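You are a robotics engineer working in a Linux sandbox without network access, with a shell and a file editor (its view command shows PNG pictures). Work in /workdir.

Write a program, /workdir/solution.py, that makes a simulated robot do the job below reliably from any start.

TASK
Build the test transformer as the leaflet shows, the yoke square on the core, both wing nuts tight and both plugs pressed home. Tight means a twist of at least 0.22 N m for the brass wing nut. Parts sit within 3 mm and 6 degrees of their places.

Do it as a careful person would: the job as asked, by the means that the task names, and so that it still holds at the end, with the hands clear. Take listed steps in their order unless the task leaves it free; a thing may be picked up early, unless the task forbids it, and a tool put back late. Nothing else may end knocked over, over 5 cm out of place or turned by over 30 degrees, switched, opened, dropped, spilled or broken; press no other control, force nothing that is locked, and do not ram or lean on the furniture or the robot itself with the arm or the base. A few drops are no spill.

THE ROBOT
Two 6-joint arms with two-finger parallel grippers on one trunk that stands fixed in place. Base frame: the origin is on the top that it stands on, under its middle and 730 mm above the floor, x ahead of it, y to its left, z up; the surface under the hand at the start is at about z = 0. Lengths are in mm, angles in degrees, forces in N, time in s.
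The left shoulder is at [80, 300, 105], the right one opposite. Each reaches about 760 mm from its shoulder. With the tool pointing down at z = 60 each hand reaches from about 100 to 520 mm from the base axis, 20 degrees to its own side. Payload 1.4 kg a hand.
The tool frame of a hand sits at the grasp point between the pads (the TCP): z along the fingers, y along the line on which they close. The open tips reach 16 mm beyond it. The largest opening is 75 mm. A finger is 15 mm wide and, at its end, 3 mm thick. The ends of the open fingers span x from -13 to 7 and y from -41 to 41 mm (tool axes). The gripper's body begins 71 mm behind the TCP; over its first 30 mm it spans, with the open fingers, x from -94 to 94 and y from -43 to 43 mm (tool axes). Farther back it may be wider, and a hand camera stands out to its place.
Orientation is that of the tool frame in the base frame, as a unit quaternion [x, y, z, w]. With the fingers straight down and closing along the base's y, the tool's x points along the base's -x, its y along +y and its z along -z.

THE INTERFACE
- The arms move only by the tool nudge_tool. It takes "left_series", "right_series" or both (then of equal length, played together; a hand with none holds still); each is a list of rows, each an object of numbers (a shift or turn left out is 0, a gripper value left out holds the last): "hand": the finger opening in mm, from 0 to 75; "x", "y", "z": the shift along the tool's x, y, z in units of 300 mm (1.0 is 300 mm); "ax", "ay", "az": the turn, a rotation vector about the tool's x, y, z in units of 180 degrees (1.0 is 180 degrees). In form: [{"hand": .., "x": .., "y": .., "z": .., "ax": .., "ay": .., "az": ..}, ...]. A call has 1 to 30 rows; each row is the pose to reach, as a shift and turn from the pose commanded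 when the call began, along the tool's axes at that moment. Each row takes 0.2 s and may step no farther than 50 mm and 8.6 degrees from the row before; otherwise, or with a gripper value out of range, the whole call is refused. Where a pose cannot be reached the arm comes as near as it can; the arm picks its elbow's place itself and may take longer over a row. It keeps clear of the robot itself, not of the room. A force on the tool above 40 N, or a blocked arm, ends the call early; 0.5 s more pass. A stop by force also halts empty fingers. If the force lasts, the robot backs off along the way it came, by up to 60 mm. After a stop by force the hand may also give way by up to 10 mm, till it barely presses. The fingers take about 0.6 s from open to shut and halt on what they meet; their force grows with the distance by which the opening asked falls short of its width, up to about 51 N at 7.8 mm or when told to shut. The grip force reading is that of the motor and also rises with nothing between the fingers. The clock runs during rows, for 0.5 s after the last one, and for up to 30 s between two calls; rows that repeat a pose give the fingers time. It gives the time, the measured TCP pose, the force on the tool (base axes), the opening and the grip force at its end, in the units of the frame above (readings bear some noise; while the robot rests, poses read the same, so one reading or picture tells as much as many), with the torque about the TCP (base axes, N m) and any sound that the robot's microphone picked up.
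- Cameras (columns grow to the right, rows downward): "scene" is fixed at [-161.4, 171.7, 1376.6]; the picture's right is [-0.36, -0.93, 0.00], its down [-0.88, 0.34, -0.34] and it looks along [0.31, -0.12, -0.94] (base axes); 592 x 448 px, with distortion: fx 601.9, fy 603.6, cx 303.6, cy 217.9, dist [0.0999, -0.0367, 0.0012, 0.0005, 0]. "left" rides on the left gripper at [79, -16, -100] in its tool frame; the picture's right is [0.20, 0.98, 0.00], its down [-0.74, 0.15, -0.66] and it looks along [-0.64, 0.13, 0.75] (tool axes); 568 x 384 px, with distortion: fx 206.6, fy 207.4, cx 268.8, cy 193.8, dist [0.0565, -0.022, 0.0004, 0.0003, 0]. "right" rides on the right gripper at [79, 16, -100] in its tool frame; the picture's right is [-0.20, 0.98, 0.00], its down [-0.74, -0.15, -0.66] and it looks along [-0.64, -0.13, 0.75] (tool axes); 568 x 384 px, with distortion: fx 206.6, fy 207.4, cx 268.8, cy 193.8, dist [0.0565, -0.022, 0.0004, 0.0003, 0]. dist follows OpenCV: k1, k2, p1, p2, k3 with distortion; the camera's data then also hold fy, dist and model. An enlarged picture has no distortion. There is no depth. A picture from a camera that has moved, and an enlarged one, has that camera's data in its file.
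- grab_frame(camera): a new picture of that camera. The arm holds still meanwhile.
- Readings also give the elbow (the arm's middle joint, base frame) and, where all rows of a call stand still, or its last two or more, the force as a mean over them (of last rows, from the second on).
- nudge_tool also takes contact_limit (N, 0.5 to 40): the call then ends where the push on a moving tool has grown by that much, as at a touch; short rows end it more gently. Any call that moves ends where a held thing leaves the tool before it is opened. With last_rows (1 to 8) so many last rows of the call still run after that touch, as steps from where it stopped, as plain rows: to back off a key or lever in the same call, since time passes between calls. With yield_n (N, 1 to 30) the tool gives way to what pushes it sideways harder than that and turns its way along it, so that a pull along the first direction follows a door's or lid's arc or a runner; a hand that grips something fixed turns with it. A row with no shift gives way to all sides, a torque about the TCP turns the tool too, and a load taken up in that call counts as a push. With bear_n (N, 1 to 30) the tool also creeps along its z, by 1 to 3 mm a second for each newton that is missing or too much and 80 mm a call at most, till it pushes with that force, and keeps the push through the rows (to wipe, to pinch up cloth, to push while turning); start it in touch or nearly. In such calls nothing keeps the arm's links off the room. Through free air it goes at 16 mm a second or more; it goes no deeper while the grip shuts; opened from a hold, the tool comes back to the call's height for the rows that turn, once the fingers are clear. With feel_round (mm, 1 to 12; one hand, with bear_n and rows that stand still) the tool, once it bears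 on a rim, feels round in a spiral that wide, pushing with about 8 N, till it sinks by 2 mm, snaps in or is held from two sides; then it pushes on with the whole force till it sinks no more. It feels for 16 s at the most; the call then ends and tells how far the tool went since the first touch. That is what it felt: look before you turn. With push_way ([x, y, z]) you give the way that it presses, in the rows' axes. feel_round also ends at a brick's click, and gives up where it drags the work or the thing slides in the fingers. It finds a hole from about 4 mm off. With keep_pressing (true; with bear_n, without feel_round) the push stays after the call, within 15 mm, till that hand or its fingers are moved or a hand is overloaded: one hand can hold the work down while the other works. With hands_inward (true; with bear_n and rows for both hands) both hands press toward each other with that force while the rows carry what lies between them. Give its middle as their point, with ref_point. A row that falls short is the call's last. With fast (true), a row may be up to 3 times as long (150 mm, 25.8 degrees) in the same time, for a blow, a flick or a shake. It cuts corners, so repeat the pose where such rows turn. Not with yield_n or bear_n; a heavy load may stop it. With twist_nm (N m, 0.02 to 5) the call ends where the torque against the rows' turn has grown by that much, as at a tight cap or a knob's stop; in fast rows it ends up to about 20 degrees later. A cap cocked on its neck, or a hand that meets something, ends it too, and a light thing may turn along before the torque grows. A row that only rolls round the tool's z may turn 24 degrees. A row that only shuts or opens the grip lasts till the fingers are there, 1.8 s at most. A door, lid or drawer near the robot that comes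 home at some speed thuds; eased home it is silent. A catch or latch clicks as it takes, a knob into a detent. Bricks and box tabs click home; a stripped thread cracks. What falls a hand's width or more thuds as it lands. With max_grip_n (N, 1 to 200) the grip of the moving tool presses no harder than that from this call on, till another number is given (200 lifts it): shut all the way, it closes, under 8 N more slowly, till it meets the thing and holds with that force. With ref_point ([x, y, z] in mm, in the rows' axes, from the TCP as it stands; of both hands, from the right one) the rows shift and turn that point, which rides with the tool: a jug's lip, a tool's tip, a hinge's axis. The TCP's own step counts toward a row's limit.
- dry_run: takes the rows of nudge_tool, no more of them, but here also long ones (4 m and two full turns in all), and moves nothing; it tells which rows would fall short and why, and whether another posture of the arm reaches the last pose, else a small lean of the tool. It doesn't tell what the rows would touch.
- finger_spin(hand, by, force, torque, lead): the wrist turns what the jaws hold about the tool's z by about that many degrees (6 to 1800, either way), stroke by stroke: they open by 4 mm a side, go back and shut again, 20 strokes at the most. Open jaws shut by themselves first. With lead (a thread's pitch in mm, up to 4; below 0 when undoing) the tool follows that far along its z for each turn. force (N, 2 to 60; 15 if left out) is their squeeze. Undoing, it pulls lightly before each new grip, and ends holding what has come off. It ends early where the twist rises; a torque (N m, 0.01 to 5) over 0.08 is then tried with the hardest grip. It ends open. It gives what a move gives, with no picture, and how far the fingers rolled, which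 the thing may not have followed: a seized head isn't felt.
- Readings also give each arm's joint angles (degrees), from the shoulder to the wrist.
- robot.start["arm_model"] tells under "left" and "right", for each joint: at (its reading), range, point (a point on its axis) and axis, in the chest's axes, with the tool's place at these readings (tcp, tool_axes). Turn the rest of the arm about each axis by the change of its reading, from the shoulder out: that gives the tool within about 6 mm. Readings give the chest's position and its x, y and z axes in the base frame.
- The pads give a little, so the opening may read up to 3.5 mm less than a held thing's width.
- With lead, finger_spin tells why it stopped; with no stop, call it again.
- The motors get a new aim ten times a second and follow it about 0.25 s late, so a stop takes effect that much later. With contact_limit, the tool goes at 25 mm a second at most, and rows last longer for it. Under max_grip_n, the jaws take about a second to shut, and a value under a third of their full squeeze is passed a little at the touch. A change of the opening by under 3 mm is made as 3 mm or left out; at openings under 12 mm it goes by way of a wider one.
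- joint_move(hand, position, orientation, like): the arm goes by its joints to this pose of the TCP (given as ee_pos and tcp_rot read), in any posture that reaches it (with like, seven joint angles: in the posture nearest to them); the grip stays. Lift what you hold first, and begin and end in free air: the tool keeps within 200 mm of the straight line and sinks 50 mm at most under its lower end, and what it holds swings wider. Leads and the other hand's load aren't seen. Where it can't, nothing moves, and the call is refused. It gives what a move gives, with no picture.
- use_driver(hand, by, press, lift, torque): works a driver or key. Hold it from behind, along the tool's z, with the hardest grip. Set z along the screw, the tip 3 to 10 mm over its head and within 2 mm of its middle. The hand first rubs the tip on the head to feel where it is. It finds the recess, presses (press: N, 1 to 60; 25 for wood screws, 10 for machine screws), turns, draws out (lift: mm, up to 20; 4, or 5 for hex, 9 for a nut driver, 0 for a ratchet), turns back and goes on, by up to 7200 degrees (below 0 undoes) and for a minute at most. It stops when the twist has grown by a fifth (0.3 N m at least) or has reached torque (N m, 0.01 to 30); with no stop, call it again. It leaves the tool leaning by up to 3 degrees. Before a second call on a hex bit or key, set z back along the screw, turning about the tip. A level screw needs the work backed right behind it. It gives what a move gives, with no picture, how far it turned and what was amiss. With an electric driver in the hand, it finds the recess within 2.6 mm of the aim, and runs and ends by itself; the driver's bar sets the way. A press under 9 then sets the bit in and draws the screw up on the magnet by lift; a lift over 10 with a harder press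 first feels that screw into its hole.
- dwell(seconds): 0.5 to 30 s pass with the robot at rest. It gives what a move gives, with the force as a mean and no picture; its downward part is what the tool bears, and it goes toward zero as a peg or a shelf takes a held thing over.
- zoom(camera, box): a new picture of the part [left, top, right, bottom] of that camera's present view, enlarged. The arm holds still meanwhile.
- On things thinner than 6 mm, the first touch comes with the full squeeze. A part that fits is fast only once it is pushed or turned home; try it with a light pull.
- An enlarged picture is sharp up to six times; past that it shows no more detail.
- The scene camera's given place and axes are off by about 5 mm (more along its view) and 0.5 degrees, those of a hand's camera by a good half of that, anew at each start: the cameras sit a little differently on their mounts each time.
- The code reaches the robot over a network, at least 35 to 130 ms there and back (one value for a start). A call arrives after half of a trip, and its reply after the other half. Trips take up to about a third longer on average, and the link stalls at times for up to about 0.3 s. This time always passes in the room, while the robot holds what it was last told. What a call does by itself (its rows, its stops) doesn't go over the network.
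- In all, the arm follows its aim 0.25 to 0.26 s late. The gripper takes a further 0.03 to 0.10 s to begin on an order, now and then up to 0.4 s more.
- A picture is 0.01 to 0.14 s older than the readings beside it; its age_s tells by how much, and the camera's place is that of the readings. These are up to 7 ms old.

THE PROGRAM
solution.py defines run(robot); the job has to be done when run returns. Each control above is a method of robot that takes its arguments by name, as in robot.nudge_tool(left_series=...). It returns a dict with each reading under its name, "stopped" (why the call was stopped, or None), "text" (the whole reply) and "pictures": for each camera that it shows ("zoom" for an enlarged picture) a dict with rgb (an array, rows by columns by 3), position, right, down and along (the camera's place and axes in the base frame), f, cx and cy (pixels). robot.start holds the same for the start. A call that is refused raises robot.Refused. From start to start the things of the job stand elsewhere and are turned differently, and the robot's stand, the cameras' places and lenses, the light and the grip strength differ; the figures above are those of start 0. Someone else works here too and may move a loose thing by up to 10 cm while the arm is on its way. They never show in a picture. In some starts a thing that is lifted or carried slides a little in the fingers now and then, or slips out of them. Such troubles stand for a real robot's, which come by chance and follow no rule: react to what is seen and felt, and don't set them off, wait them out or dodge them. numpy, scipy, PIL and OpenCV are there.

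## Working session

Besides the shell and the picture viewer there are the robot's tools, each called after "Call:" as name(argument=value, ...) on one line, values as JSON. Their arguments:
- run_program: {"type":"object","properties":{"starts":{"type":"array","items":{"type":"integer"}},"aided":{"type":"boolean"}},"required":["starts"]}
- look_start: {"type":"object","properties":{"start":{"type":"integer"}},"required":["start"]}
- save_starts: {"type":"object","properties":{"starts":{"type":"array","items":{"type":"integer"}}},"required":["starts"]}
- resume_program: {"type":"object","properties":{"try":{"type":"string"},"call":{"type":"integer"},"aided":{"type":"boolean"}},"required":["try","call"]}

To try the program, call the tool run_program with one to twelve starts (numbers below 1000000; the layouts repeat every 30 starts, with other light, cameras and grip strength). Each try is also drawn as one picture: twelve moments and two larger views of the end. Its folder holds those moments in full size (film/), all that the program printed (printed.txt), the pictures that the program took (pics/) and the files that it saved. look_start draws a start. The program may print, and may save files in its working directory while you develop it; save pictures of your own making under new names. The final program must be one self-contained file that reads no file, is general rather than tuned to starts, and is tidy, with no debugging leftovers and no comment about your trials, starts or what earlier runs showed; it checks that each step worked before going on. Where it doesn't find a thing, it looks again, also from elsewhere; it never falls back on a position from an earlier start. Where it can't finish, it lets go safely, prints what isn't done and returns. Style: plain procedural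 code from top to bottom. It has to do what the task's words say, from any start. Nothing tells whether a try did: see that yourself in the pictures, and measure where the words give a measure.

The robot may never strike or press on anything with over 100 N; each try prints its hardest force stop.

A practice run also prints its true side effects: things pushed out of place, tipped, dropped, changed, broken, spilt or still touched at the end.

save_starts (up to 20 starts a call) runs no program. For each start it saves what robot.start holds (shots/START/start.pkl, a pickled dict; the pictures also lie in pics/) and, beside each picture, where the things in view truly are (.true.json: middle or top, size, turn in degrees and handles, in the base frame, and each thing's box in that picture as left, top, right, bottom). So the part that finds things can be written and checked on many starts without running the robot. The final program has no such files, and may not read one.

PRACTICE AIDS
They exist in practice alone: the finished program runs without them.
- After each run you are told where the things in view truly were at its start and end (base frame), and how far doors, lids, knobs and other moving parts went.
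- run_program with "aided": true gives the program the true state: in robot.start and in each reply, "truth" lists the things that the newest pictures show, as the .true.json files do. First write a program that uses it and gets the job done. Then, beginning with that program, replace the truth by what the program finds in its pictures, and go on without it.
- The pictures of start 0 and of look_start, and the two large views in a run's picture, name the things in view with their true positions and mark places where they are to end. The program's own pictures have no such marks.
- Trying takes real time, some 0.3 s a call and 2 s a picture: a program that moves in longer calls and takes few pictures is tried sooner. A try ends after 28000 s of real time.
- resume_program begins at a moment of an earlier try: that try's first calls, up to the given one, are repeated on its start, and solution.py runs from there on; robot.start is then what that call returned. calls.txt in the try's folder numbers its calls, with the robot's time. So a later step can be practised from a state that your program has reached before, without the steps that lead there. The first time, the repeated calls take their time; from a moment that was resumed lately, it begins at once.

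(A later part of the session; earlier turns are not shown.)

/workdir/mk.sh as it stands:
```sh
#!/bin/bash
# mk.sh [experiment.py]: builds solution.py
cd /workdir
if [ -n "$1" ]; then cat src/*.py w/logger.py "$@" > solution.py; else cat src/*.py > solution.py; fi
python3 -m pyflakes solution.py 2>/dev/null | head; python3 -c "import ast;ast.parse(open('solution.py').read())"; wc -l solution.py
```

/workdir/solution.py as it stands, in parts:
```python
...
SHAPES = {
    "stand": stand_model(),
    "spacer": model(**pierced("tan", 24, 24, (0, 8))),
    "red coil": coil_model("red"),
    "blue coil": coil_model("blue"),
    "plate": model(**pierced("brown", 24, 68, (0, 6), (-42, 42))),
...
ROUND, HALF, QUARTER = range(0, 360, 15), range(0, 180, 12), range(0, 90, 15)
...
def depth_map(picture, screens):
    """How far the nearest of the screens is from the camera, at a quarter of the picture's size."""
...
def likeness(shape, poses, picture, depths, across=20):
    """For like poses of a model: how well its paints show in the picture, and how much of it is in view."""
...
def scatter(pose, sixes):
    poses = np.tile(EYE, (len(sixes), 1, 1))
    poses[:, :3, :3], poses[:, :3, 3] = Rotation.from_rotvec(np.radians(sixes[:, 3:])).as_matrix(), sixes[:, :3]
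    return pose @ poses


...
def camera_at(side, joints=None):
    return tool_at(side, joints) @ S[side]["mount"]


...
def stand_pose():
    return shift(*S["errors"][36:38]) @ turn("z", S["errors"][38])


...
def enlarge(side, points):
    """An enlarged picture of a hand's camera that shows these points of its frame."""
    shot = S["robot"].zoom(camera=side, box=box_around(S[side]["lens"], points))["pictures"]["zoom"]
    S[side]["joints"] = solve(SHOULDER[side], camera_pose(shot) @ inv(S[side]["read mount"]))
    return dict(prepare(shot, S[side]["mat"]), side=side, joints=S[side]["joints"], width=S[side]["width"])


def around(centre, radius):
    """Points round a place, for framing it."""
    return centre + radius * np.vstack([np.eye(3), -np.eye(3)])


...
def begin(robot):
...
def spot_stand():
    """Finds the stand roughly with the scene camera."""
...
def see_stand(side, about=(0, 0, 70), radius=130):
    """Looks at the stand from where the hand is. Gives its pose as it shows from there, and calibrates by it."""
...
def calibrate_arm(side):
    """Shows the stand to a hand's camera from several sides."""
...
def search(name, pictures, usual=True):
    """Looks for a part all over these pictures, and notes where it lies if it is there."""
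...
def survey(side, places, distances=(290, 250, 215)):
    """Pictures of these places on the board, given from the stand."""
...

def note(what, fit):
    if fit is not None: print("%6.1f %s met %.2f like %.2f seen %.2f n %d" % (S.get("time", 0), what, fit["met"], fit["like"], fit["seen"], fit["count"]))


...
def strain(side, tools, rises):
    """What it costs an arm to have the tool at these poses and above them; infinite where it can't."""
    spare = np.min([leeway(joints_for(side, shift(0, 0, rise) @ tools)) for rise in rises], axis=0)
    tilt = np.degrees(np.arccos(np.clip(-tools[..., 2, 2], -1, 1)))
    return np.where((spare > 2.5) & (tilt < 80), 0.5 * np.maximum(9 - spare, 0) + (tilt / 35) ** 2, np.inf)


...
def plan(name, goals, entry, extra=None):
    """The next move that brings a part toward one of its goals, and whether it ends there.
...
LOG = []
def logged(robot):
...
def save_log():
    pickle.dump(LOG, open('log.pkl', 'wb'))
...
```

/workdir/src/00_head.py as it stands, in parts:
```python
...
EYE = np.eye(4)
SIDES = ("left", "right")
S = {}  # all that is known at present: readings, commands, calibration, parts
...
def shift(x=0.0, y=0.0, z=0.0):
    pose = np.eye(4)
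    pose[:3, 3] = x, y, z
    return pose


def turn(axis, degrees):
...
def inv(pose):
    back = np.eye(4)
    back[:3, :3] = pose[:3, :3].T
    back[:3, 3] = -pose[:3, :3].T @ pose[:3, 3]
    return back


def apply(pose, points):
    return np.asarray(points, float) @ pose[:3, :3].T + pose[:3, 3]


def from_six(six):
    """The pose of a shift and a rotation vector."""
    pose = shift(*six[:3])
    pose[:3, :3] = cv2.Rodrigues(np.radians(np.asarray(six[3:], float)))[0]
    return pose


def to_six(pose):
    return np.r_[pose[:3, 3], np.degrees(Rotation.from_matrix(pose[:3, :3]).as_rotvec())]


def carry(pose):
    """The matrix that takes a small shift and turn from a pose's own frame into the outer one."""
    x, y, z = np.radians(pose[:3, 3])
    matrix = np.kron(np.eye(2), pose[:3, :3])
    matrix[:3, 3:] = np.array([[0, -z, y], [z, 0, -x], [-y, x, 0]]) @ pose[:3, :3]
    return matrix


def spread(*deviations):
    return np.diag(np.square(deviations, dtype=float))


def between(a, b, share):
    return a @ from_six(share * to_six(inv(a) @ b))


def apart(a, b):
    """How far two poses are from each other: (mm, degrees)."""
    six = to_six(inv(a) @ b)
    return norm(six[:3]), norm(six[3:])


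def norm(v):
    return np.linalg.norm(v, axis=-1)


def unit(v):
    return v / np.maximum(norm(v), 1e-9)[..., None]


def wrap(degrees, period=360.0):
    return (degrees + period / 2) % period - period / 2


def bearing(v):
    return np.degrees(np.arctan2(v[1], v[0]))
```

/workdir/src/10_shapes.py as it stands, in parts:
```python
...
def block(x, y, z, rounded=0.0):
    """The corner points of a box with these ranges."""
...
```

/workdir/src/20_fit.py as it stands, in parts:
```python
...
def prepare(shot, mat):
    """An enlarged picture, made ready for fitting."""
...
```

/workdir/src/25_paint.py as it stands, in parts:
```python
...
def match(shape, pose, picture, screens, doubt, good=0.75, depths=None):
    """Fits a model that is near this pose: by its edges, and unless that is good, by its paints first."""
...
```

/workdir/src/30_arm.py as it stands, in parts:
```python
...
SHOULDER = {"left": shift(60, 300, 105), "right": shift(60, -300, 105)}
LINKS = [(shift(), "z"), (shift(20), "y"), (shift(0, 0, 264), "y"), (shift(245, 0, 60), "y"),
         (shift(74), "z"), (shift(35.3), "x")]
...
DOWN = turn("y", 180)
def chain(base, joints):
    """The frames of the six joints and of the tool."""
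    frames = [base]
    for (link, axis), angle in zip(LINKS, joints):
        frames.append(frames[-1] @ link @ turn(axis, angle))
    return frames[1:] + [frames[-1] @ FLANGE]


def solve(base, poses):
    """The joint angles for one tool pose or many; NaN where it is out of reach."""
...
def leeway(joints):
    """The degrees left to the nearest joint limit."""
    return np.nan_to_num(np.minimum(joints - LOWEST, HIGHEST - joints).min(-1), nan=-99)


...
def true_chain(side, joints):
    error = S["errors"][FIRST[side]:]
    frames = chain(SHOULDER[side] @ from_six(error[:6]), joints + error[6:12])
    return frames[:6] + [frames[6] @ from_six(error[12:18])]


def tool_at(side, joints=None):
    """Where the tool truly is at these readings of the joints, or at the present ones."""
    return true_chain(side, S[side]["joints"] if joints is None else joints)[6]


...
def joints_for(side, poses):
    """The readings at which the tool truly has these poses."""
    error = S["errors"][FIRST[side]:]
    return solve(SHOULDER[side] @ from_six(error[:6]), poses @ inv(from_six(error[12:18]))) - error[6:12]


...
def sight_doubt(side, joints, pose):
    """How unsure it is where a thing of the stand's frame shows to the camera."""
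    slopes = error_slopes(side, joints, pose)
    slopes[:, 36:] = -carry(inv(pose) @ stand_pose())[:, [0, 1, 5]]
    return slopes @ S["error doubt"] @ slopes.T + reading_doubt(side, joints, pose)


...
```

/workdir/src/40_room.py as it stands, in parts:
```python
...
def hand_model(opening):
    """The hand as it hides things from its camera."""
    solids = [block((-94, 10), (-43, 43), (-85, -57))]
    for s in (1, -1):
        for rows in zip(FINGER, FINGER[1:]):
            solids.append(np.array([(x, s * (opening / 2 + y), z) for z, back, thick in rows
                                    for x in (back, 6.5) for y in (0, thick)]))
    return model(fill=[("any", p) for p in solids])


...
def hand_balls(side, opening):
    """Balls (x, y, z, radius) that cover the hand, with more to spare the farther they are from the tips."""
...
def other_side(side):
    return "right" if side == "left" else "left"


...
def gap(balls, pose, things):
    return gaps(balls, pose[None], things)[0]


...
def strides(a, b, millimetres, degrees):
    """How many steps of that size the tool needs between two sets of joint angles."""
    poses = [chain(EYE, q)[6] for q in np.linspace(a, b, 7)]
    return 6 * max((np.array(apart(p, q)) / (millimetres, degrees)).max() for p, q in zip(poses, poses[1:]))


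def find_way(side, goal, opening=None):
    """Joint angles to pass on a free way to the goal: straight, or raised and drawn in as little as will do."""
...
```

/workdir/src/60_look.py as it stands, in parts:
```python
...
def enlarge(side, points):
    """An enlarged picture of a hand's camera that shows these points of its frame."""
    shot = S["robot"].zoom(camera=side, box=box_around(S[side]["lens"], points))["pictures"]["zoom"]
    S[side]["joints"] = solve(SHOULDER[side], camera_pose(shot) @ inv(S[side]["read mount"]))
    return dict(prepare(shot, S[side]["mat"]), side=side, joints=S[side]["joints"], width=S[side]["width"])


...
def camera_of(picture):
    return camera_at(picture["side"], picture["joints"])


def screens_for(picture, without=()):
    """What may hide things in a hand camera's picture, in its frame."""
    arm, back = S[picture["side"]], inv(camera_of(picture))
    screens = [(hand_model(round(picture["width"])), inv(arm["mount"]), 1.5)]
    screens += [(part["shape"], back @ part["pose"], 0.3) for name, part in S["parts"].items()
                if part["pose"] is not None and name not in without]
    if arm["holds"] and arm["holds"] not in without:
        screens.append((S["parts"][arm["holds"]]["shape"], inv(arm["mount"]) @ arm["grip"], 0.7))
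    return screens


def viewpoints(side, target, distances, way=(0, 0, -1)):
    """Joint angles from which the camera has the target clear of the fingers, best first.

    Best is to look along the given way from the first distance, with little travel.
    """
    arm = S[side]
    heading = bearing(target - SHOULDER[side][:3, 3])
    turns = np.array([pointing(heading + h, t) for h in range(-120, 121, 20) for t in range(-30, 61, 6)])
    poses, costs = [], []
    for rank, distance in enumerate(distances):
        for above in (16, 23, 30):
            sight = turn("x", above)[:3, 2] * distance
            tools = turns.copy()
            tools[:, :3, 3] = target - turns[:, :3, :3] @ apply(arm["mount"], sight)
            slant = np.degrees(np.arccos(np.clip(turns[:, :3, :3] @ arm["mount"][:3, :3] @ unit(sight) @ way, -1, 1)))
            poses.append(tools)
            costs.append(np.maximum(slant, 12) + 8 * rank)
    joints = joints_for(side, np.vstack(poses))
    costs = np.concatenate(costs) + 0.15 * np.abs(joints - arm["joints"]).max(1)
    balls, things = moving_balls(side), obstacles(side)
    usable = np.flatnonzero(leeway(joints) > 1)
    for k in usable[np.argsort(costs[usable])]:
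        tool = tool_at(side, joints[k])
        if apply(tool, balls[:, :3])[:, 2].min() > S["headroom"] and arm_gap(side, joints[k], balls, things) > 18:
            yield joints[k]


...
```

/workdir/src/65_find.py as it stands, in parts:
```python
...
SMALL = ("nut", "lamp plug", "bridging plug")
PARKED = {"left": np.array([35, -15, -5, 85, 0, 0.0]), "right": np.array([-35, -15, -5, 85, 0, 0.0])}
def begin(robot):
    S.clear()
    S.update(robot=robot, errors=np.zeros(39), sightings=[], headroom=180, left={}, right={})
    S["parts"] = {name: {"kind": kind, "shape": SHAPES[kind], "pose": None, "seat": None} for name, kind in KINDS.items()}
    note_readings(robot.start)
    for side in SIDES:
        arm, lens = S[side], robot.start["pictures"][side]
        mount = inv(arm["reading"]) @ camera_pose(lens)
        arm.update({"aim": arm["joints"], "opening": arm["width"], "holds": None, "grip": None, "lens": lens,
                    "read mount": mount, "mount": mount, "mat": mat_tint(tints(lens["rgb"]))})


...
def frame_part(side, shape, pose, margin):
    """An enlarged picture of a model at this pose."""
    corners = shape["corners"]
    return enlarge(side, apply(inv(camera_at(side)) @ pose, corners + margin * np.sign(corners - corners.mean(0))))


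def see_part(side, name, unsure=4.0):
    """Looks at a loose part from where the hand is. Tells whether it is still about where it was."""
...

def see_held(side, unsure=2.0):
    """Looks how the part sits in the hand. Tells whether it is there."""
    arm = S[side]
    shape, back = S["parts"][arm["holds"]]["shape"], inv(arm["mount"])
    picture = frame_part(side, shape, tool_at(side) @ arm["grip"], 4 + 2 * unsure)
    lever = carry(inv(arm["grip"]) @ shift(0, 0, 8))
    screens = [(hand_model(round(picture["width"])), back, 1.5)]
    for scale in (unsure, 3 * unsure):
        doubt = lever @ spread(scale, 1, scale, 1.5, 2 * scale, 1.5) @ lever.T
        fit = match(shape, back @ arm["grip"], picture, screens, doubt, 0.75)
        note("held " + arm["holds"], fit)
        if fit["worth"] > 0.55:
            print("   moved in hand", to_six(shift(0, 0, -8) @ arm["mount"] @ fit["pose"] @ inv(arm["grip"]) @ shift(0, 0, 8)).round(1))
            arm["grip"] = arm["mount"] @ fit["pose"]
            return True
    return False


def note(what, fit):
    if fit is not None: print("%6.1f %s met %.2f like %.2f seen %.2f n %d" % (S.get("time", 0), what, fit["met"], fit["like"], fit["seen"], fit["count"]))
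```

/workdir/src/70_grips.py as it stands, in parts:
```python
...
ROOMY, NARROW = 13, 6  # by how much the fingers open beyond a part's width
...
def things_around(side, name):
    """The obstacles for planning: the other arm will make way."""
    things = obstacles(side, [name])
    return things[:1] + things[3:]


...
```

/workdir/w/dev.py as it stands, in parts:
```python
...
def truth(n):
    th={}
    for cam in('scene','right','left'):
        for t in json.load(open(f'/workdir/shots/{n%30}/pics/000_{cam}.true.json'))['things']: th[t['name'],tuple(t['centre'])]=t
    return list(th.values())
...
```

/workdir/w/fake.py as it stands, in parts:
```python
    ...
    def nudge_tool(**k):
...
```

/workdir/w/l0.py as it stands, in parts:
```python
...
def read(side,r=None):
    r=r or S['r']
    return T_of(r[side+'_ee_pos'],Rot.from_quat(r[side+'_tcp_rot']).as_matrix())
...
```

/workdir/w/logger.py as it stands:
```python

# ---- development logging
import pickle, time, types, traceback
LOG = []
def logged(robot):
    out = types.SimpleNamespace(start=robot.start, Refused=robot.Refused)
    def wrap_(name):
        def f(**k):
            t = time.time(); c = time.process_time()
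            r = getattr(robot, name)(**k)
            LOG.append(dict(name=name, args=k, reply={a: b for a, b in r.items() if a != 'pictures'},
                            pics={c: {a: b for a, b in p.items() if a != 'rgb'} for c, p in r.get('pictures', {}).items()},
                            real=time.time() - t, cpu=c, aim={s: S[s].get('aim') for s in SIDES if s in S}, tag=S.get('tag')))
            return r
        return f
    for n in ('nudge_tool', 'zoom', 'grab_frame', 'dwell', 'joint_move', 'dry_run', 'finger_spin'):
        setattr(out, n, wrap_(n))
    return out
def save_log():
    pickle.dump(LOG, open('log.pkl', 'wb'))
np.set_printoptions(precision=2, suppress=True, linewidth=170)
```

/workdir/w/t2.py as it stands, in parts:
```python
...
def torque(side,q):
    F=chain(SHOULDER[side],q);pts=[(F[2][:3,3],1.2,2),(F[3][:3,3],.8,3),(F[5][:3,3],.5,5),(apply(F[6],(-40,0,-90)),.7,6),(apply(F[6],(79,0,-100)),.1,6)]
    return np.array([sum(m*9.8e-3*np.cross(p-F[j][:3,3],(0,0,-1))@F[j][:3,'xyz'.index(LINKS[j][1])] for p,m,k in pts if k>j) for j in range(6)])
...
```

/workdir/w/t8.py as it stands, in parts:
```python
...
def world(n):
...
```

```bash
cd /workdir && cp -r src src_009 && cat > src/50_move.py <<'E'
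# ---------------------------------------------------------------- moving
# The joints are springs with friction. So each aim leads the angles that are wanted: by
# what friction holds back, by the sag under the load, and by the force to be exerted.

STIFFNESS = np.array([80, 80, 80, 10, 10, 10])  # N m per radian
FRICTION = np.array([0.15, 0.26, 0.25, 0.22, 0.2, 0.18])  # degrees
WEIGHTS = {"red coil": 3.0, "blue coil": 3.0, "yoke": 5.5, "bar": 2.0, "plate": 0.4}  # N


def note_readings(reply):
    S["time"] = reply["time"]
    for side in SIDES:
        pose = shift(*reply[side + "_ee_pos"])
        pose[:3, :3] = Rotation.from_quat(reply[side + "_tcp_rot"]).as_matrix()
        S[side].update(joints=solve(SHOULDER[side], pose), reading=pose, width=reply[side + "_grip_width"],
                       force=np.array(reply[side + "_ft_force"]), moment=np.array(reply[side + "_moment"]))


def compliance(side, joints, point):
    """The matrix that takes a force (N) at a point, and a torque (N m), to the joints' give."""
    frames = true_chain(side, joints)
    axes = np.array([frame[:3, "xyz".index(axis)] for frame, (_, axis) in zip(frames, LINKS)])
    levers = (point - np.array([frame[:3, 3] for frame in frames[:6]])) / 1000
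    return np.degrees(np.c_[np.cross(axes, levers), axes] / STIFFNESS[:, None])


def aim_for(side, joints, load=(0, 0, 0, 0, 0, 0), point=(0, 0, 14)):
    """The aim that keeps these angles while a point of the tool's frame exerts a force and a torque."""
    arm, tool = S[side], tool_at(side, joints)
    aim = joints + arm["droop"] + compliance(side, joints, apply(tool, point)) @ load
    if arm["holds"] in WEIGHTS:
        middle = apply(tool @ arm["grip"], S["parts"][arm["holds"]]["shape"]["corners"].mean(0))
        aim += compliance(side, joints, middle)[:, 2] * WEIGHTS[arm["holds"]]
    return aim


def send(side, aims, opening=None, **options):
    """Plays joint aims as rows. Tells why the robot stopped early, if it did."""
    arm, steps = S[side], []
    for before, aim in zip([arm["aim"], *aims], aims):
        distance, angle = apart(chain(EYE, before)[6], chain(EYE, aim)[6])
        steps += list(np.linspace(before, aim, 2 + int(max(distance / 47, angle / 8.2)))[1:])
    if opening is not None:
        arm["opening"] = opening
    for first in range(0, len(steps), 30):
        back, rows = inv(chain(EYE, arm["aim"])[6]), []
        for aim in steps[first:first + 30]:
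            six = to_six(back @ chain(EYE, aim)[6]) / (300, 300, 300, 180, 180, 180)
            rows.append(dict(zip(("x", "y", "z", "ax", "ay", "az"), six.tolist())))
            if opening is not None:
                rows[-1]["hand"] = float(opening)
        reply = S["robot"].nudge_tool(**{side + "_series": rows}, **options)
        note_readings(reply)
        arm["aim"] = arm["joints"] if reply["stopped"] else aim
        if reply["stopped"]:
            print("   STOPPED", reply["stopped"])
            return reply["stopped"]
    return None


def play(side, path, opening=None, loads=None, point=(0, 0, 14), **options):
    """Leads the arm through these joint angles, with a load to exert at each if there is any."""
    arm, rubbing, aims = S[side], np.zeros(6), []
    if leeway(np.array(path)).min() < -0.5:
        return "out of reach"
    for k, (before, joints) in enumerate(zip([arm["joints"], *path], path)):
        rubbing = np.clip(rubbing + (joints - before) / 0.08, -1, 1)
        aims.append(aim_for(side, joints, np.zeros(6) if loads is None else loads[k], point) + FRICTION * rubbing)
    return send(side, aims, opening, **options)


def rows_along(way, millimetres=44.0, degrees=7.8):
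    """Joint angles along a way, in steps no longer than that, which begin and end gently."""
    path, legs = [], list(zip(way, way[1:]))
    for k, (a, b) in enumerate(legs):
        length = strides(a, b, millimetres, degrees)
        head, tail = [0.5] * (k == 0), [0.5, 0.15] * (k == len(legs) - 1)
        steps = np.array(head + [1.0] * max(int(np.ceil(length - sum(head + tail))), not head + tail) + tail)
        path += [a + (b - a) * share for share in np.cumsum(steps) / steps.sum()]
    return path


def travel(side, goal, opening=None):
    """Takes the arm round all that is known to the goal's joint angles. Tells whether it got there."""
    arm = S[side]
    way = find_way(side, goal, opening) if leeway(goal) > 0 else None
    if way is None or play(side, rows_along([arm["joints"], *way], 32.0 if arm["holds"] else 44.0) + [goal], opening):
        return False
    arm["droop"] = arm["droop"] + 0.1 * np.clip(goal - arm["joints"], -0.6, 0.6)
    return True


def line(side, start, goal, step):
    """Joint angles that take the tool straight from one pose to another, and gently to rest."""
    distance, angle = apart(start, goal)
    count = int(max(distance / step, angle / 3.5)) + 1
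    shares = [*(np.arange(1, count) / count), 1 - 0.25 / count, 1]
    return list(joints_for(side, np.array([between(start, goal, share) for share in shares])))


def glide(side, goal, step=10.0, opening=None):
    return play(side, line(side, tool_at(side), goal, step), opening)


def downward(newtons):
    return np.array([0, 0, -newtons, 0, 0, 0.0])


def open_to(side, opening, rows=3):
    return send(side, [S[side]["aim"]] * rows, opening)


E
python3 - <<'E'
import re
p='/workdir/src/65_find.py';s=open(p).read()
s=s.replace('''"grip": None, "lens": lens,
''','''"grip": None, "lens": lens,
                    "droop": np.zeros(6),
''')
open(p,'w').write(s)
E
cat > w/t10.py <<'E'
import sys; sys.path.insert(0,'/workdir/w')
from t8 import *
world(0)
for side,p in(('right',(0,-90,180)),):
  for dxy in((0,0),(0,100),(-50,-100)):
    t=np.array([345+dxy[0],dxy[1],0])+p;h=bearing(t-SHOULDER[side][:3,3])
    for roll in range(-120,121,30):
        best=None
        for tilt in range(0,50):
            for hh in range(-40,41,10):
                T=shift(*t)@turn('z',h+hh)@turn('y',-tilt)@turn('z',roll-hh)@DOWN@shift(0,0,-16)
                q=joints_for(side,np.array([shift(a,b,0)@T for a,b in((15,0),(-15,0),(0,15),(0,-15))]))
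                if leeway(q).min()>2: best=(tilt,hh,T);break
            if best: break
        if best:
            T=best[2];q=joints_for(side,T);C=compliance(side,q,t);J=(C*np.radians(STIFFNESS)[:,None]).T
            M=J@np.radians(C);print(dxy,roll,best[:2],q.round(),'mm/N',np.linalg.eigvalsh(M[:2,:2]*1000),M[2,2]*1000)
E
python3 w/t10.py
```

```text
(0, 0) -120 (7, -10) [ 30.   9. -10.  85.  -0. 114.] mm/N [4.86 7.11] 2.8317405954097667
(0, 0) -90 (8, -10) [ 30.  13. -16.  85.  -0.  83.] mm/N [4.85 7.23] 2.5698126841751683
(0, 0) -60 (10, -10) [ 31.  16. -21.  84.  -1.  55.] mm/N [4.95 7.24] 2.3677752298214423
(0, 0) -30 (12, -20) [ 35.  18. -24.  84.  -4.  28.] mm/N [5.07 7.25] 2.201965311625455
(0, 0) 0 (12, -10) [ 37.  19. -25.  84.  -2.   1.] mm/N [5.08 7.2 ] 2.166515508020579
(0, 0) 30 (11, 0) [ 40.  19. -25.  85.  -1. -27.] mm/N [5.03 7.2 ] 2.215211789677597
(0, 0) 60 (10, -10) [ 44.  16. -20.  84.  -3. -53.] mm/N [4.84 7.15] 2.416210129160537
(0, 0) 90 (8, -10) [ 45.  13. -16.  85.  -3. -82.] mm/N [4.74 7.14] 2.610165032655508
(0, 0) 120 (7, -20) [  45.    9.  -11.   85.   -3. -112.] mm/N [4.72 7.04] 2.8460159136018137
(0, 100) -120 (10, 0) [ 41.  22. -26.  84.   1. 114.] mm/N [5.39 6.93] 3.6968274677524513
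(0, 100) -90 (13, -10) [ 42.  24. -30.  83.  -1.  84.] mm/N [5.46 7.04] 3.4987757313896886
(0, 100) -60 (15, 0) [ 42.  28. -37.  84.   1.  55.] mm/N [5.48 7.01] 3.267047287550905
(0, 100) -30 (17, 0) [ 44.  30. -41.  83.   1.  27.] mm/N [5.65 7.  ] 3.0892047326518774
(0, 100) 0 (18, 0) [ 47.  31. -42.  83.  -0.   0.] mm/N [5.73 6.98] 3.0391528755951023
(0, 100) 30 (18, -10) [ 52.  29. -39.  82.  -4. -26.] mm/N [5.55 6.96] 3.170856003108155
(0, 100) 60 (15, 0) [ 53.  28. -37.  84.  -1. -55.] mm/N [5.48 7.01] 3.267047287550906
(0, 100) 90 (13, -10) [ 55.  25. -30.  83.  -4. -83.] mm/N [5.23 6.95] 3.5513937634149664
(0, 100) 120 (10, 0) [  53.   22.  -26.   84.   -1. -114.] mm/N [5.39 6.93] 3.696827467752453
(-50, -100) -120 (7, -10) [ 16. -12.  10.  85.  -0. 111.] mm/N [4.14 7.09] 2.1307531142364615
(-50, -100) -90 (7, -20) [16. -7.  4. 85. -1. 81.] mm/N [4.18 7.29] 1.7999370381363098
(-50, -100) -60 (7, -20) [18. -2. -0. 85. -2. 53.] mm/N [4.25 7.34] 1.5601867014901185
(-50, -100) -30 (7, -10) [21.  1. -4. 86. -1. 26.] mm/N [4.33 7.29] 1.4338479896443568
(-50, -100) 0 (7, -10) [26.  2. -5. 86. -1.  1.] mm/N [4.36 7.26] 1.3908953420844556
(-50, -100) 30 (7, -10) [ 30.   1.  -3.  86.  -2. -25.] mm/N [4.29 7.24] 1.4562265669796424
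(-50, -100) 60 (7, -20) [ 35.  -1.  -0.  85.  -3. -50.] mm/N [4.13 7.19] 1.6285732141719518
(-50, -100) 90 (7, -20) [ 37.  -6.   5.  85.  -4. -78.] mm/N [4.   7.14] 1.860745648839558
(-50, -100) 120 (7, -10) [  36.  -11.   10.   85.   -3. -109.] mm/N [4.05 7.03] 2.14512451103895
```

```bash
cd /workdir && cat > src/75_handle.py <<'E'
# ---------------------------------------------------------------- taking and leaving parts

def park(side):
    return np.abs(S[side]["joints"] - PARKED[side]).max() < 3 or travel(side, PARKED[side])


def tips_height(tool):
    return apply(tool, [(6, 0, 16), (-5, 0, 16)])[:, 2].min()


def room_to_open(side, name, tool, width):
    """How wide the fingers may open round a part without touching its neighbours."""
    things = things_around(side, name)[1:]
    for opening in range(min(width + ROOMY, 75), width + NARROW, -2):
        balls = hand_balls(side, opening)
        if min(gap(balls, shift(0, 0, rise) @ tool, things) for rise in (0, 12, 30)) > (opening - width) / 2 - 2:
            return opening
    return width + NARROW


def rise(side, height, opening=None):
    """Lifts the tool straight up by that much, or as far as the arm allows."""
    tool = tool_at(side)
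    heights = [h for h in np.arange(height, 0, -4.0) if leeway(joints_for(side, shift(0, 0, h) @ tool)) > 0.5]
    return glide(side, shift(0, 0, heights[0]) @ tool, 14, opening) if heights else "out of reach"


def holding(side):
    """Whether the fingers are as far apart as the held part is wide."""
    arm = S[side]
    return bool(arm["holds"]) and -5 < arm["width"] - arm["held width"] < 3


def held_pose(side):
    return tool_at(side) @ S[side]["grip"]


def let_go(side, pose):
    """Takes the load off the arm, opens the fingers a little, and notes the part at this pose."""
    arm = S[side]
    name, arm["holds"] = arm["holds"], None
    play(side, [arm["joints"]])
    open_to(side, room_to_open(side, name, tool_at(side), arm["held width"]), 2)
    S["parts"][name]["pose"] = pose


def pick(side, name, grip, width):
    """Takes a part up with this grip, after a look from above and one from near. Tells whether it is held."""
    arm, part = S[side], S["parts"][name]
    planned, opening = part["pose"], room_to_open(side, name, part["pose"] @ grip, width)
    top = apply(planned, part["shape"]["corners"])[:, 2].max() - tips_height(planned @ grip)
    if not (park(other_side(side)) and travel(side, joints_for(side, shift(0, 0, min(60, top + 45)) @ planned @ grip), opening)):
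        return False
    for unsure, height in ((5.0, top + 5), (2.0, 0)):
        if not see_part(side, name, unsure):
            part["pose"] = None
            return False
        distance, angle = apart(planned @ grip, part["pose"] @ grip)
        if distance > 14 or angle > 14:
            return False
        if glide(side, shift(0, 0, height) @ part["pose"] @ grip, 10 if height else 6):
            rise(side, 40)
            return False
    print("   at part", to_six(inv(part["pose"] @ grip) @ tool_at(side)), (tool_at(side) - part["pose"] @ grip)[2, 3].round(1))
    arm.update({"holds": name, "held width": width, "grip": inv(tool_at(side)) @ part["pose"]})
    arm["grip"] = shift(0, (inv(grip) - arm["grip"])[1, 3]) @ arm["grip"]
    open_to(side, 0, 4)
    print("   closed", name, arm["width"], "of", width)
    if not holding(side):
        let_go(side, part["pose"])
        rise(side, 50)
        return False
    part["pose"] = None
    rise(side, 45)
    return holding(side) and see_held(side)


def carry_to(side, pose):
    """Carries the held part to this pose in free air."""
    return travel(side, joints_for(side, pose @ inv(S[side]["grip"]))) and holding(side) and see_held(side)


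def bear_down(side, pose, forces, within=0.8):
    """Lowers the held part to this pose, pressing with one force after the other till it is there."""
    arm = S[side]
    tool, point = pose @ inv(arm["grip"]), arm["grip"][:3, 3]
    path = line(side, tool_at(side), tool, 9)
    for force in forces:
        force += WEIGHTS.get(arm["holds"], 0)
        if play(side, path + [path[-1]], loads=[downward(0)] * len(path) + [downward(force)], point=point):
            break
        print("   borne", force, (held_pose(side) - pose)[:3, 3])
        if (held_pose(side) - pose)[2, 3] < within:
            break
        path = path[-1:]
    return (held_pose(side) - pose)[2, 3]


def put_down(side, pose):
    """Sets the held part on the mat, to take it anew."""
    if not carry_to(side, shift(0, 0, 22) @ pose):
        return False
    bear_down(side, pose, [1.0])
    let_go(side, pose)
    rise(side, 60)
    return True


def compare(side, eye, base, seat):
    """Sees the held part and the base that it goes on in one picture.

    Gives the seat's pose as the holding arm reckons it, or None if either of them doesn't show.
    """
    arm, name = S[side], S[side]["holds"]
    shape, below = S["parts"][name]["shape"], S["parts"][base]
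    margin = 14 if S["parts"][name]["kind"] in SMALL else 30
    picture = frame_part(eye, shape, shift(0, 0, -margin / 2) @ held_pose(side), margin)
    back, held = inv(camera_of(picture)), held_pose(side)
    doubt = grip_doubt(side, 1.0) + (eye != side) * spread(2, 2, 2, 0.7, 0.7, 0.7)
    upper = match(shape, back @ held, picture, screens_for(picture, [name, base]), doubt, 0.7)
    note("compare " + name, upper)
    if upper["worth"] < 0.5:
        return None
    if eye == side:
        arm["grip"] = arm["mount"] @ upper["pose"]
    doubt = 2 * sight_doubt(eye, picture["joints"], below["pose"]) + (base != "stand") * spread(0.6, 0.6, 0.4, 0.4, 0.4, 1.5)
    screens = screens_for(picture, [name, base]) + [(shape, upper["pose"], 0.7)]
    lower = match(below["shape"], back @ below["pose"], picture, screens, doubt, 0.55)
    note("compare " + base, lower)
    print("      base seen off", to_six(inv(below["pose"] @ seat) @ inv(back) @ lower["pose"] @ seat))
    if lower["met"] < 0.6 or lower["count"] < 20:
        return None
    return held_pose(side) @ inv(upper["pose"]) @ lower["pose"] @ seat


def thread_on(side, eye, base, seat, entry, dip):
    """Dabs with the held part till it has dipped below the entry, the height at which it could catch.

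    Each miss is seen and made up for in the next dab. Gives the seat's pose once the part is in line.
    """
    arm, offset, random = S[side], np.zeros(6), np.random.default_rng(int(S["time"]))
    for attempt in range(24):
        place = compare(side, eye, base, seat) if holding(side) else None
        if place is None:
            return None
        miss = to_six(held_pose(side) @ inv(place) @ shift(*place[:3, 3])) - (*place[:3, 3], 0, 0, 0)
        print("   dab", attempt, "miss", miss, "entry", entry)
        if attempt and miss[2] < entry - dip and norm(miss[:2]) < (3.0 if entry else 1.3):
            return place
        if attempt:
            offset = np.clip(offset - 0.6 * miss * (1, 1, 0, 1, 1, 1), -3, 3)
        stray = np.r_[random.normal(0, min(0.08 * attempt, 0.9), 2), 0, 0, 0, 0]
        tool = shift(*place[:3, 3]) @ from_six(offset + stray) @ shift(*-place[:3, 3]) @ place @ inv(arm["grip"])
        lifted = shift(0, 0, max(entry + 5 - miss[2], 0)) @ tool_at(side)
        over, down = shift(0, 0, entry + 4) @ tool, shift(0, 0, entry - 6) @ tool
        path = line(side, tool_at(side), lifted, 9)[-1:] + line(side, lifted, over, 6) + line(side, over, down, 4)
        if play(side, path):
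            return None
    return None


E
python3 - <<'E'
p='/workdir/src/65_find.py';s=open(p).read()
s=s.replace('''def see_held(side, unsure=2.0):''','''def grip_doubt(side, scale):
    """How a held part may have slid and swung between the pads."""
    lever = carry(inv(S[side]["grip"]) @ shift(0, 0, 8))
    return lever @ spread(scale, 0.7, scale, 1.0, 2 * scale, 1.0) @ lever.T


def see_held(side, unsure=2.0):''')
s=s.replace('''    lever = carry(inv(arm["grip"]) @ shift(0, 0, 8))
    screens = [(hand_model(round(picture["width"])), back, 1.5)]
    for scale in (unsure, 3 * unsure):
        doubt = lever @ spread(scale, 1, scale, 1.5, 2 * scale, 1.5) @ lever.T
        fit = match(shape, back @ arm["grip"], picture, screens, doubt, 0.75)''','''    screens = [(hand_model(round(picture["width"])), back, 1.5)]
    for scale in (unsure, 3 * unsure):
        fit = match(shape, back @ arm["grip"], picture, screens, grip_doubt(side, scale), 0.75)''')
open(p,'w').write(s)
p='/workdir/src/60_look.py';s=open(p).read()
old=s[s.index('def screens_for'):s.index('def viewpoints')]
new='''def screens_for(picture, without=()):
    """What may hide things in a hand camera's picture, in its frame."""
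    side, back = picture["side"], inv(camera_of(picture))
    screens = [(part["shape"], back @ part["pose"], 0.3) for name, part in S["parts"].items()
               if part["pose"] is not None and name not in without]
    hands = [(S[side], inv(S[side]["mount"]), picture["width"], 1.5)]
    if picture["other"] is not None:
        hands.append((S[other_side(side)], back @ picture["other"], S[other_side(side)]["width"], 3.0))
    for arm, tool, width, growth in hands:
        screens.append((hand_model(round(width)), tool, growth))
        if arm["holds"] and arm["holds"] not in without:
            screens.append((S["parts"][arm["holds"]]["shape"], tool @ arm["grip"], 0.7))
    return screens


'''
s=s.replace(old,new)
s=s.replace('''    return dict(prepare(shot, S[side]["mat"]), side=side, joints=S[side]["joints"], width=S[side]["width"])''','''    other = tool_at(other_side(side))
    return dict(prepare(shot, S[side]["mat"]), side=side, joints=S[side]["joints"], width=S[side]["width"],
                other=other if norm((other - tool_at(side))[:3, 3]) < 450 else None)''')
open(p,'w').write(s)
p='/workdir/src/40_room.py';s=open(p).read()
s=s.replace('''    """The hand as it hides things from its camera."""
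    solids = [block((-94, 10), (-43, 43), (-85, -57))]''','''    """The hand as it hides things from the cameras."""
    solids = [block((-94, 10), (-43, 43), (-85, -57)), block((-80, -8), (-36, 36), (-200, -85))]''')
open(p,'w').write(s)
E
python3 - <<'E'
import sys; sys.path.insert(0,'/workdir/w')
from t8 import *
for n in (0,3,8,9,12,22,1,2,5,6):
    print(n,offset(n),[(t['name'][:9],t['centre'],t['tilt']) for t in truth(n) if 'nut' in t['name'] or 'plug' in t['name']])
E
```

```text
0 [0. 0.] [('brass win', [327.0, -280.0, 18.0], 90), ('brass win', [270.0, -340.0, 20.0], 0), ('bridging ', [415.0, -301.0, 17.0], 90), ('lamp plug', [492.0, -114.0, 17.0], 90)]
3 [-50. -50.] [('brass win', [220.0, -390.0, 20.0], 0), ('bridging ', [220.0, -292.0, 17.0], 90), ('lamp plug', [329.0, -496.0, 15.0], 86), ('red test ', [542.0, 461.0, 7.0], 90)]
8 [0. 0.] [('brass win', [395.0, -226.0, 18.0], 90), ('brass win', [270.0, -340.0, 20.0], 0), ('bridging ', [312.0, -303.0, 17.0], 90), ('lamp plug', [391.0, -427.0, 17.0], 90)]
9 [0. 0.] [('brass win', [270.0, -270.0, 20.0], 0), ('brass win', [408.0, -304.0, 18.0], 90), ('bridging ', [323.0, -344.0, 17.0], 90), ('lamp plug', [361.0, -435.0, 17.0], 90)]
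12 [   0. -100.] [('brass win', [429.0, -437.0, 18.0], 90), ('brass win', [270.0, -440.0, 20.0], 0), ('bridging ', [323.0, -380.0, 17.0], 90), ('lamp plug', [423.0, -556.0, 12.0], 108), ('black tes', [592.0, 358.0, 7.0], 90)]
22 [   0. -100.] [('brass win', [270.0, -370.0, 20.0], 0), ('brass win', [314.0, -386.0, 18.0], 90), ('bridging ', [405.0, -411.0, 17.0], 90), ('lamp plug', [427.0, -461.0, 17.0], 90), ('black tes', [592.0, 358.0, 7.0], 90)]
1 [0. 0.] [('brass win', [279.0, -284.0, 18.0], 90), ('brass win', [299.0, -340.0, 18.0], 90), ('bridging ', [411.0, -315.0, 17.0], 90), ('lamp plug', [386.0, -443.0, 16.0], 96)]
2 [ 0. 50.] [('brass win', [332.0, -220.0, 18.0], 90), ('brass win', [335.0, -291.0, 18.0], 90), ('bridging ', [430.0, -271.0, 17.0], 90), ('lamp plug', [423.0, -374.0, 17.0], 90), ('yellow te', [592.0, -408.0, 7.0], 90)]
5 [  0. -50.] [('brass win', [414.0, -387.0, 18.0], 90), ('brass win', [267.0, -305.0, 18.0], 90), ('bridging ', [319.0, -398.0, 17.0], 90), ('lamp plug', [422.0, -460.0, 17.0], 90), ('black tes', [592.0, 408.0, 7.0], 90)]
6 [  0. -50.] [('brass win', [401.0, -190.0, 18.0], 90), ('brass win', [331.0, -348.0, 18.0], 90), ('bridging ', [413.0, -400.0, 17.0], 90), ('lamp plug', [472.0, -369.0, 17.0], 90), ('black tes', [592.0, 408.0, 7.0], 90)]
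```

```bash
cd /workdir && python3 - <<'E'
p='/workdir/src/00_head.py';s=open(p).read()
s=s.replace('''def norm(v):''','''def miss_of(pose, place):
    """The shift and the turn, along the base's axes, that take a place to a pose."""
    return np.r_[(pose - place)[:3, 3], to_six(pose @ inv(place))[3:]]


def moved(pose, six):
    """A pose shifted, and turned about its own origin, along the base's axes."""
    return shift(*pose[:3, 3]) @ from_six(six) @ shift(*-pose[:3, 3]) @ pose


def norm(v):''')
open(p,'w').write(s)
p='/workdir/src/75_handle.py';s=open(p).read()
s=s.replace('''to_six(held_pose(side) @ inv(place) @ shift(*place[:3, 3])) - (*place[:3, 3], 0, 0, 0)''','miss_of(held_pose(side), place)')
s=s.replace('''shift(*place[:3, 3]) @ from_six(offset + stray) @ shift(*-place[:3, 3]) @ place @ inv(arm["grip"])''','moved(place, offset + stray) @ inv(arm["grip"])')
open(p,'w').write(s)
E
cat > src/80_nuts.py <<'E'
# ---------------------------------------------------------------- the wing nuts

def bare_tool(side, tips, opening, headings, offsets):
    """The most upright pose with the middle of the fingertips at this point that has room to be shifted by the offsets."""
    outward = bearing(tips - SHOULDER[side][:3, 3])
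    tools = np.array([shift(*tips) @ turn("z", outward + aside) @ turn("y", -tilt) @ turn("z", heading - outward - aside)
                      @ DOWN @ shift(0, 0, -15) for heading in headings for tilt in range(0, 50, 2) for aside in (-20, 0, 20)])
    costs = np.max([strain(side, shift(*offset) @ tools, (0,)) for offset in offsets], axis=0)
    costs += np.degrees(np.arccos(np.clip(-tools[:, 2, 2], -1, 1))) / 2 + np.abs(np.nan_to_num(joints_for(side, tools))[:, 5]) / 100
    return tools[costs.argmin()] if np.isfinite(costs.min()) else None


def see_nut(side, name, unsure=4.0):
    """Looks at a nut on its stud from where the hand is. Notes its height and how its wings stand."""
    part, stand = S["parts"][name], SHAPES["stand"]
    shape, (_, y, z) = part["shape"], part["seat"][:3, 3]
    picture = enlarge(side, around(apply(inv(camera_at(side)) @ stand_pose(), (0, y, z)), 38))
    back, screens = inv(camera_of(picture)), screens_for(picture, [name])
    depths, grid = depth_map(picture, screens), np.mgrid[-1:2, -1:2, -3:4].reshape(3, -1).T * (1.5, 1.5, unsure / 2)
    found = []
    for angle in HALF:
        poses = back @ scatter(stand_pose() @ shift(0, y, z) @ turn("z", angle), np.c_[grid, 0 * grid])
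        like = likeness(shape, poses, picture, depths)[0]
        found.append((like.max(), poses[like.argmax()]))
    found.sort(key=lambda guess: -guess[0])
    fit = max((match(shape, pose, picture, screens, spread(1, 1, 1.5, 2, 2, 7), 0.75, depths) for _, pose in found[:3]),
              key=lambda fit: fit["worth"])
    note("nut on stud", fit)
    seen = inv(back @ stand_pose()) @ fit["pose"]
    eye = inv(back @ stand_pose())[:3, 3]
    sight = unit(seen[:3, 3] - eye)
    onto = seen[:3, 3] + sight * ((0, y) - seen[:2, 3]) @ sight[:2] / (sight[:2] @ sight[:2] + 0.1)
    print("   nut at", seen[:3, 3], "axis", seen[:3, 2], "yaw %.0f" % bearing(seen[:2, 0]))
    if fit["worth"] < 0.5:
        return None
    part["seat"] = shift(0, y, seen[2, 3]) @ turn("z", bearing(seen[:2, 0]))
    part["pose"] = stand_pose() @ part["seat"]
    return stand_pose() @ seen


def crank(side, tool, nut, turns, pitch, push):
    """Drives a wing round, clockwise, with the shut fingertips."""
    first = bearing(nut[:2, 0])
    angles = np.radians(first - np.arange(0, 360 * turns + 91, 36))
    tips = nut[:3, 3] + np.c_[14 * np.cos(angles), 14 * np.sin(angles), 11.5 - pitch * np.arange(len(angles)) / 10]
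    tools = np.array([shift(*(point - apply(tool, (0, 0, 15)))) @ tool for point in tips])
    way_in = line(side, tool_at(side), shift(0, 0, 14) @ tools[0], 14) + line(side, shift(0, 0, 14) @ tools[0], tools[0], 8)
    loads = [np.zeros(6)] * len(way_in) + [push * np.array([np.sin(a), -np.cos(a), 0, 0, 0, 0]) for a in angles[1:]]
    stopped = play(side, way_in + list(joints_for(side, tools[1:])), 0, loads)
    now = apply(tool_at(side), (0, 0, 15)) - nut[:3, 3]
    print("   cranked r %.1f lag %.0f z %.1f" % (norm(now[:2]), wrap(bearing(now) - np.degrees(angles[-1])), now[2] - (tips[-1] - nut[:3, 3])[2]), S[side]["force"])
    return stopped


def exerted(side, point):
    """The force and the torque about a point that the joints' give stands for."""
    arm = S[side]
    return np.linalg.solve(compliance(side, arm["joints"], point), arm["aim"] - aim_for(side, arm["joints"]))


E
sed -i '/^    eye = inv(back @ stand_pose())/d;/^    sight = unit(seen/d;/^    onto = seen/d' src/80_nuts.py
cat > w/e5.py <<'E'
def snap(tag):
    pickle.dump({k:v for k,v in S.items() if k!='robot'},open('state_%d.pkl'%len(LOG),'wb'));print('SNAP',tag,len(LOG),'t',S['time'])
Q=lambda k:[turn('z',a) for a in range(0,360,k)]
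def take(name,goals,entry):
    for it in range(5):
        if S['parts'][name]['pose'] is None: print('lost',name);return None
        m,final=plan(name,goals,entry)
        side,g,w,goal=m;print('PLAN',name,side,final,'tilt %.0f'%np.degrees(np.arccos(-(goal@g)[2,2])),w,'call',len(LOG))
        if not pick(side,name,g,w): continue
        if final: return side,goal
        put_down(side,goal)
def nut_test(variant):
    P=S['parts'];N=[n for n in('first nut','second nut') if P[n]['pose'] is not None]
    name=sorted(N,key=lambda n:P[n]['pose'][2,2])[0 if variant==3 else -1]
    side,goal=take(name,np.array([stand_pose()@shift(0,-90,166)@q for q in Q(30)]),2);arm=S[side]
    seat=inv(stand_pose())@goal@shift(0,0,-12)
    assert carry_to(side,shift(0,0,14)@goal);see_stand(side,(0,-60,110),110);snap('over stud')
    G=globals();keep=G['thread_on']
    place=thread_on(side,side,'stand',seat,14,-3)
    def look(tag):
        z=(held_pose(side)-place)[2,3];p=compare(side,side,'stand',seat);print(tag,'z read %.2f'%z,'seen',None if p is None else miss_of(held_pose(side),p),'ex',exerted(side,held_pose(side)[:3,3]))
    here=lambda:moved(place,np.r_[0,0,miss_of(held_pose(side),place)[2],0,0,miss_of(held_pose(side),place)[5]])
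    pt=arm['grip'][:3,3]
    for f in (2,4):
        play(side,[joints_for(side,here()@inv(arm['grip']))]*2,loads=[downward(f)]*2,point=pt);look('press %d'%f)
    snap('pressed')
    if variant!=1:
        h=here()
        for a in range(30,151,30):
            path=[joints_for(side,h@turn('z',-b)@inv(arm['grip'])) for b in np.arange(a-24,a+1,6)]
            if leeway(np.array(path)).min()<1: break
            play(side,path,loads=[downward(3)]*5,point=pt);look('turn %d'%a)
        h=here();play(side,[joints_for(side,h@inv(arm['grip']))]*2,loads=[downward(-1.5)]*2,point=pt);look('pull')
        play(side,[joints_for(side,h@inv(arm['grip']))]*2,loads=[downward(1.5)]*2,point=pt);look('back')
    h=here();let_go(side,h);P[name]['seat']=inv(stand_pose())@h;rise(side,30);snap('released')
    top=apply(stand_pose(),(0,-90,176));out=bearing(top-SHOULDER[side][:3,3])
    tool=bare_tool(side,top,0,out+np.arange(-90,91,30),[(15,0,0),(-15,0,0),(0,15,0),(0,-15,0),(0,0,26)])
    print('crank tilt %.0f'%np.degrees(np.arccos(-tool[2,2])),joints_for(side,tool))
    hover=lambda:shift(0,0,P[name]['seat'][2,3]-164+22)@tool@shift(-18,0,0)
    travel(side,joints_for(side,hover()),0) or glide(side,hover(),14,0)
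    zs=[]
    for k,(turns,push) in enumerate([(1,.2),(1,.2),(2,.5),(2,.2),(2,.8)]+[(4,.4)]*5):
        nut=see_nut(side,name)
        if nut is None: return
        zs.append(nut[2,3])
        if nut[2,3]<147 or (k>3 and zs[-3]-zs[-1]<.5): break
        crank(side,tool,nut,turns,1.0,push);rise(side,16);glide(side,hover(),14)
    snap('cranked')
    nut=see_nut(side,name)
    yaw=bearing(nut[:2,0]);c=apply(nut,(0,0,8))
    H=[h for h in(yaw,yaw+180) if -60<wrap(h-out)<121]
    tool=bare_tool(side,c,40,H,[(0,0,0),(0,0,25)]);print('tighten tilt %.0f'%np.degrees(np.arccos(-tool[2,2])),joints_for(side,tool),tool[:3,1])
    glide(side,shift(0,0,25)@tool,14,46);glide(side,tool,8);open_to(side,0,4);print('width',arm['width'])
    pt=apply(inv(tool_at(side)),c);t0=tool_at(side)
    for m in(.1,.2,.3,.3,.4,.4,.5,.6,.8,1.0,1.3):
        a=miss_of(tool_at(side),t0)[5];T=shift(*c)@turn('z',a)@shift(*-c)@t0
        play(side,[joints_for(side,T)]*2,loads=[np.array([0,0,0,0,0,-m])]*2,point=pt);print('twist',m,'angle %.1f'%miss_of(tool_at(side),t0)[5],exerted(side,c),arm['moment'],LOG[-1]['reply']['text'].count('heard'))
    play(side,[arm['joints']]);open_to(side,46);rise(side,30);see_nut(side,name)
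def plug_test(variant):
    P=S['parts'];cn,y=('blue coil',-42)
    side,goal=take(cn,np.array([stand_pose()@shift(0,y,54)]),66);seat=shift(0,y,54)
    assert carry_to(side,shift(0,0,78)@goal);see_stand(side,(0,y/2,90),115)
    place=thread_on(side,side,'stand',seat,66,2.5);bear_down(side,place,[1.5,4,8]);let_go(side,place);P[cn]['seat']=seat;rise(side,80);snap('coil on')
    name=('bridging plug','lamp plug')[variant%2]
    side,goal=take(name,np.array([P[cn]['pose']@shift(-36.1,0,58)@q for q in Q(180)]),8);arm=S[side]
    seat=inv(P[cn]['pose'])@goal@shift(0,0,-8)
    assert carry_to(side,shift(0,0,20)@goal);see_stand(side,(0,y/2,90),115);snap('over sockets')
    place=thread_on(side,side,cn,seat,15,1.2)
    def look(tag):
        z=(held_pose(side)-place)[2,3];p=compare(side,side,cn,seat);print(tag,'z read %.2f'%z,'seen',None if p is None else miss_of(held_pose(side),p),'F',arm['force'],'heard' in LOG[-2]['reply']['text'] and LOG[-2]['reply']['text'][-60:])
    pt=arm['grip'][:3,3];f0=2
    for f in (3,5,8,11,14,18,22,26,30,35)[:10 if variant<2 else 2]:
        z=miss_of(held_pose(side),place)[2]
        st=play(side,[joints_for(side,shift(0,0,z)@place@inv(arm['grip']))]*3,loads=[downward((f+f0)/2),downward(f),downward(f)],point=pt);f0=f;look('press %d'%f)
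        if st: break
    h=shift(0,0,miss_of(held_pose(side),place)[2])@place
    play(side,[arm['joints']]*2,loads=[downward(f0/2),downward(0)],point=pt);look('relaxed');let_go(side,h);P[name]['seat']=inv(stand_pose())@h;rise(side,45);snap('released')
    see_part(side,name,2.);print('plug',miss_of(P[name]['pose'],place));h=shift(0,0,miss_of(P[name]['pose'],place)[2])@place
    hgt=26 if 'bridg' in name else 18;c=apply(h,(0,0,hgt));out=bearing(c-SHOULDER[side][:3,3])
    tool=bare_tool(side,c,16,[0,180],[(0,0,0),(0,0,25)]);print('press tilt %.0f'%np.degrees(np.arccos(-tool[2,2])),joints_for(side,tool))
    travel(side,joints_for(side,shift(0,0,30)@tool),17);see_part(side,name,2.);print('plug',miss_of(P[name]['pose'],place))
    glide(side,tool,8);f0=0
    for f in (3,8,14,20,26,32,37,42,47):
        z=(tool_at(side)-tool)[2,3]
        st=play(side,[joints_for(side,shift(0,0,z)@tool)]*3,loads=[downward((f+f0)/2),downward(f),downward(f)],point=(0,0,15));f0=f;print('push',f,miss_of(tool_at(side),tool),arm['force'],'heard' in LOG[-1]['reply']['text'])
        if st: break
    play(side,[arm['joints']]*2,loads=[downward(f0/2*(not st)),downward(0)],point=(0,0,15));rise(side,30);see_part(side,name,2.);print('plug',miss_of(P[name]['pose'],place))
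def run(robot):
    begin(logged(robot))
    try:
        assert spot_stand()
        key=tuple(np.round((S['errors'][36:38]-(345,0))/50).astype(int));print(key)
        side='right';S['headroom']=185
        assert calibrate_arm(side)
        S['headroom']=95;s=-1
        P=survey(side,[(-50,130*s),(95,130*s),(95,270*s),(95,390*s),(-50,390*s),(-50,270*s)])
        park('left')
        for name in ('blue coil','holder','second spacer','lamp plug','bridging plug','first nut','second nut'): search(name,P)
        G=globals();cg=choose_grip
        G['choose_grip']=lambda sd,*a:cg(sd,*a) if sd=='right' else (np.inf,sd,None,None,None)
        S['parts']['plate']['pose']=stand_pose()@shift(-65,335,22)
        snap('surveyed')
        up=[p['pose'] for n,p in S['parts'].items() if 'nut' in n and p['pose'] is not None]
        lamp=S['parts']['lamp plug']['pose']
        if key==(0,0): nut_test(0 if lamp is not None and lamp[1,3]>-200 else 1)
        elif key==(0,-2): nut_test(2)
        elif key==(-1,-1): nut_test(2)
        elif key==(0,1): plug_test(0)
        else: plug_test(3 if lamp is not None and lamp[0,3]>450 else 1)
    except Exception: traceback.print_exc(file=__import__('sys').stdout)
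    finally:
        save_log();snap('end')
E
./mk.sh w/e5.py; sed -i 's/^def note(what, fit):/def note(what, fit):/' solution.py
```

```text
1702 solution.py
```

```bash
cd /workdir && cat > w/lint.py <<'E'
import ast,sys,builtins,dis,types,collections
src=open('/workdir/solution.py').read();code=compile(src,'s','exec');G={};exec(code,G)
used=collections.Counter()
def walk(c,where):
    for i in dis.get_instructions(c):
        if i.opname in('LOAD_GLOBAL','LOAD_NAME'):
            used[i.argval]+=1
            if i.argval not in G and not hasattr(builtins,i.argval): print('undefined',i.argval,'in',where)
    for k in c.co_consts:
        if isinstance(k,types.CodeType): walk(k,k.co_name if where=='top' else where)
walk(code,'top')
print('unused:',[n for n in G if not used[n] and not n.startswith('__') and n!='run'])
defs=collections.Counter(n.name for n in ast.parse(src).body if isinstance(n,ast.FunctionDef));print('twice:',[n for n,k in defs.items() if k>1])
E
cat > mk.sh <<'E'
#!/bin/bash
# mk.sh [experiment.py]: builds solution.py
cd /workdir
if [ -n "$1" ]; then cat src/*.py w/logger.py "$@" > solution.py; else cat src/*.py > solution.py; fi
python3 w/lint.py; wc -l solution.py
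E
./mk.sh w/e5.py
```

```text
unused: []
twice: []
1702 solution.py
```

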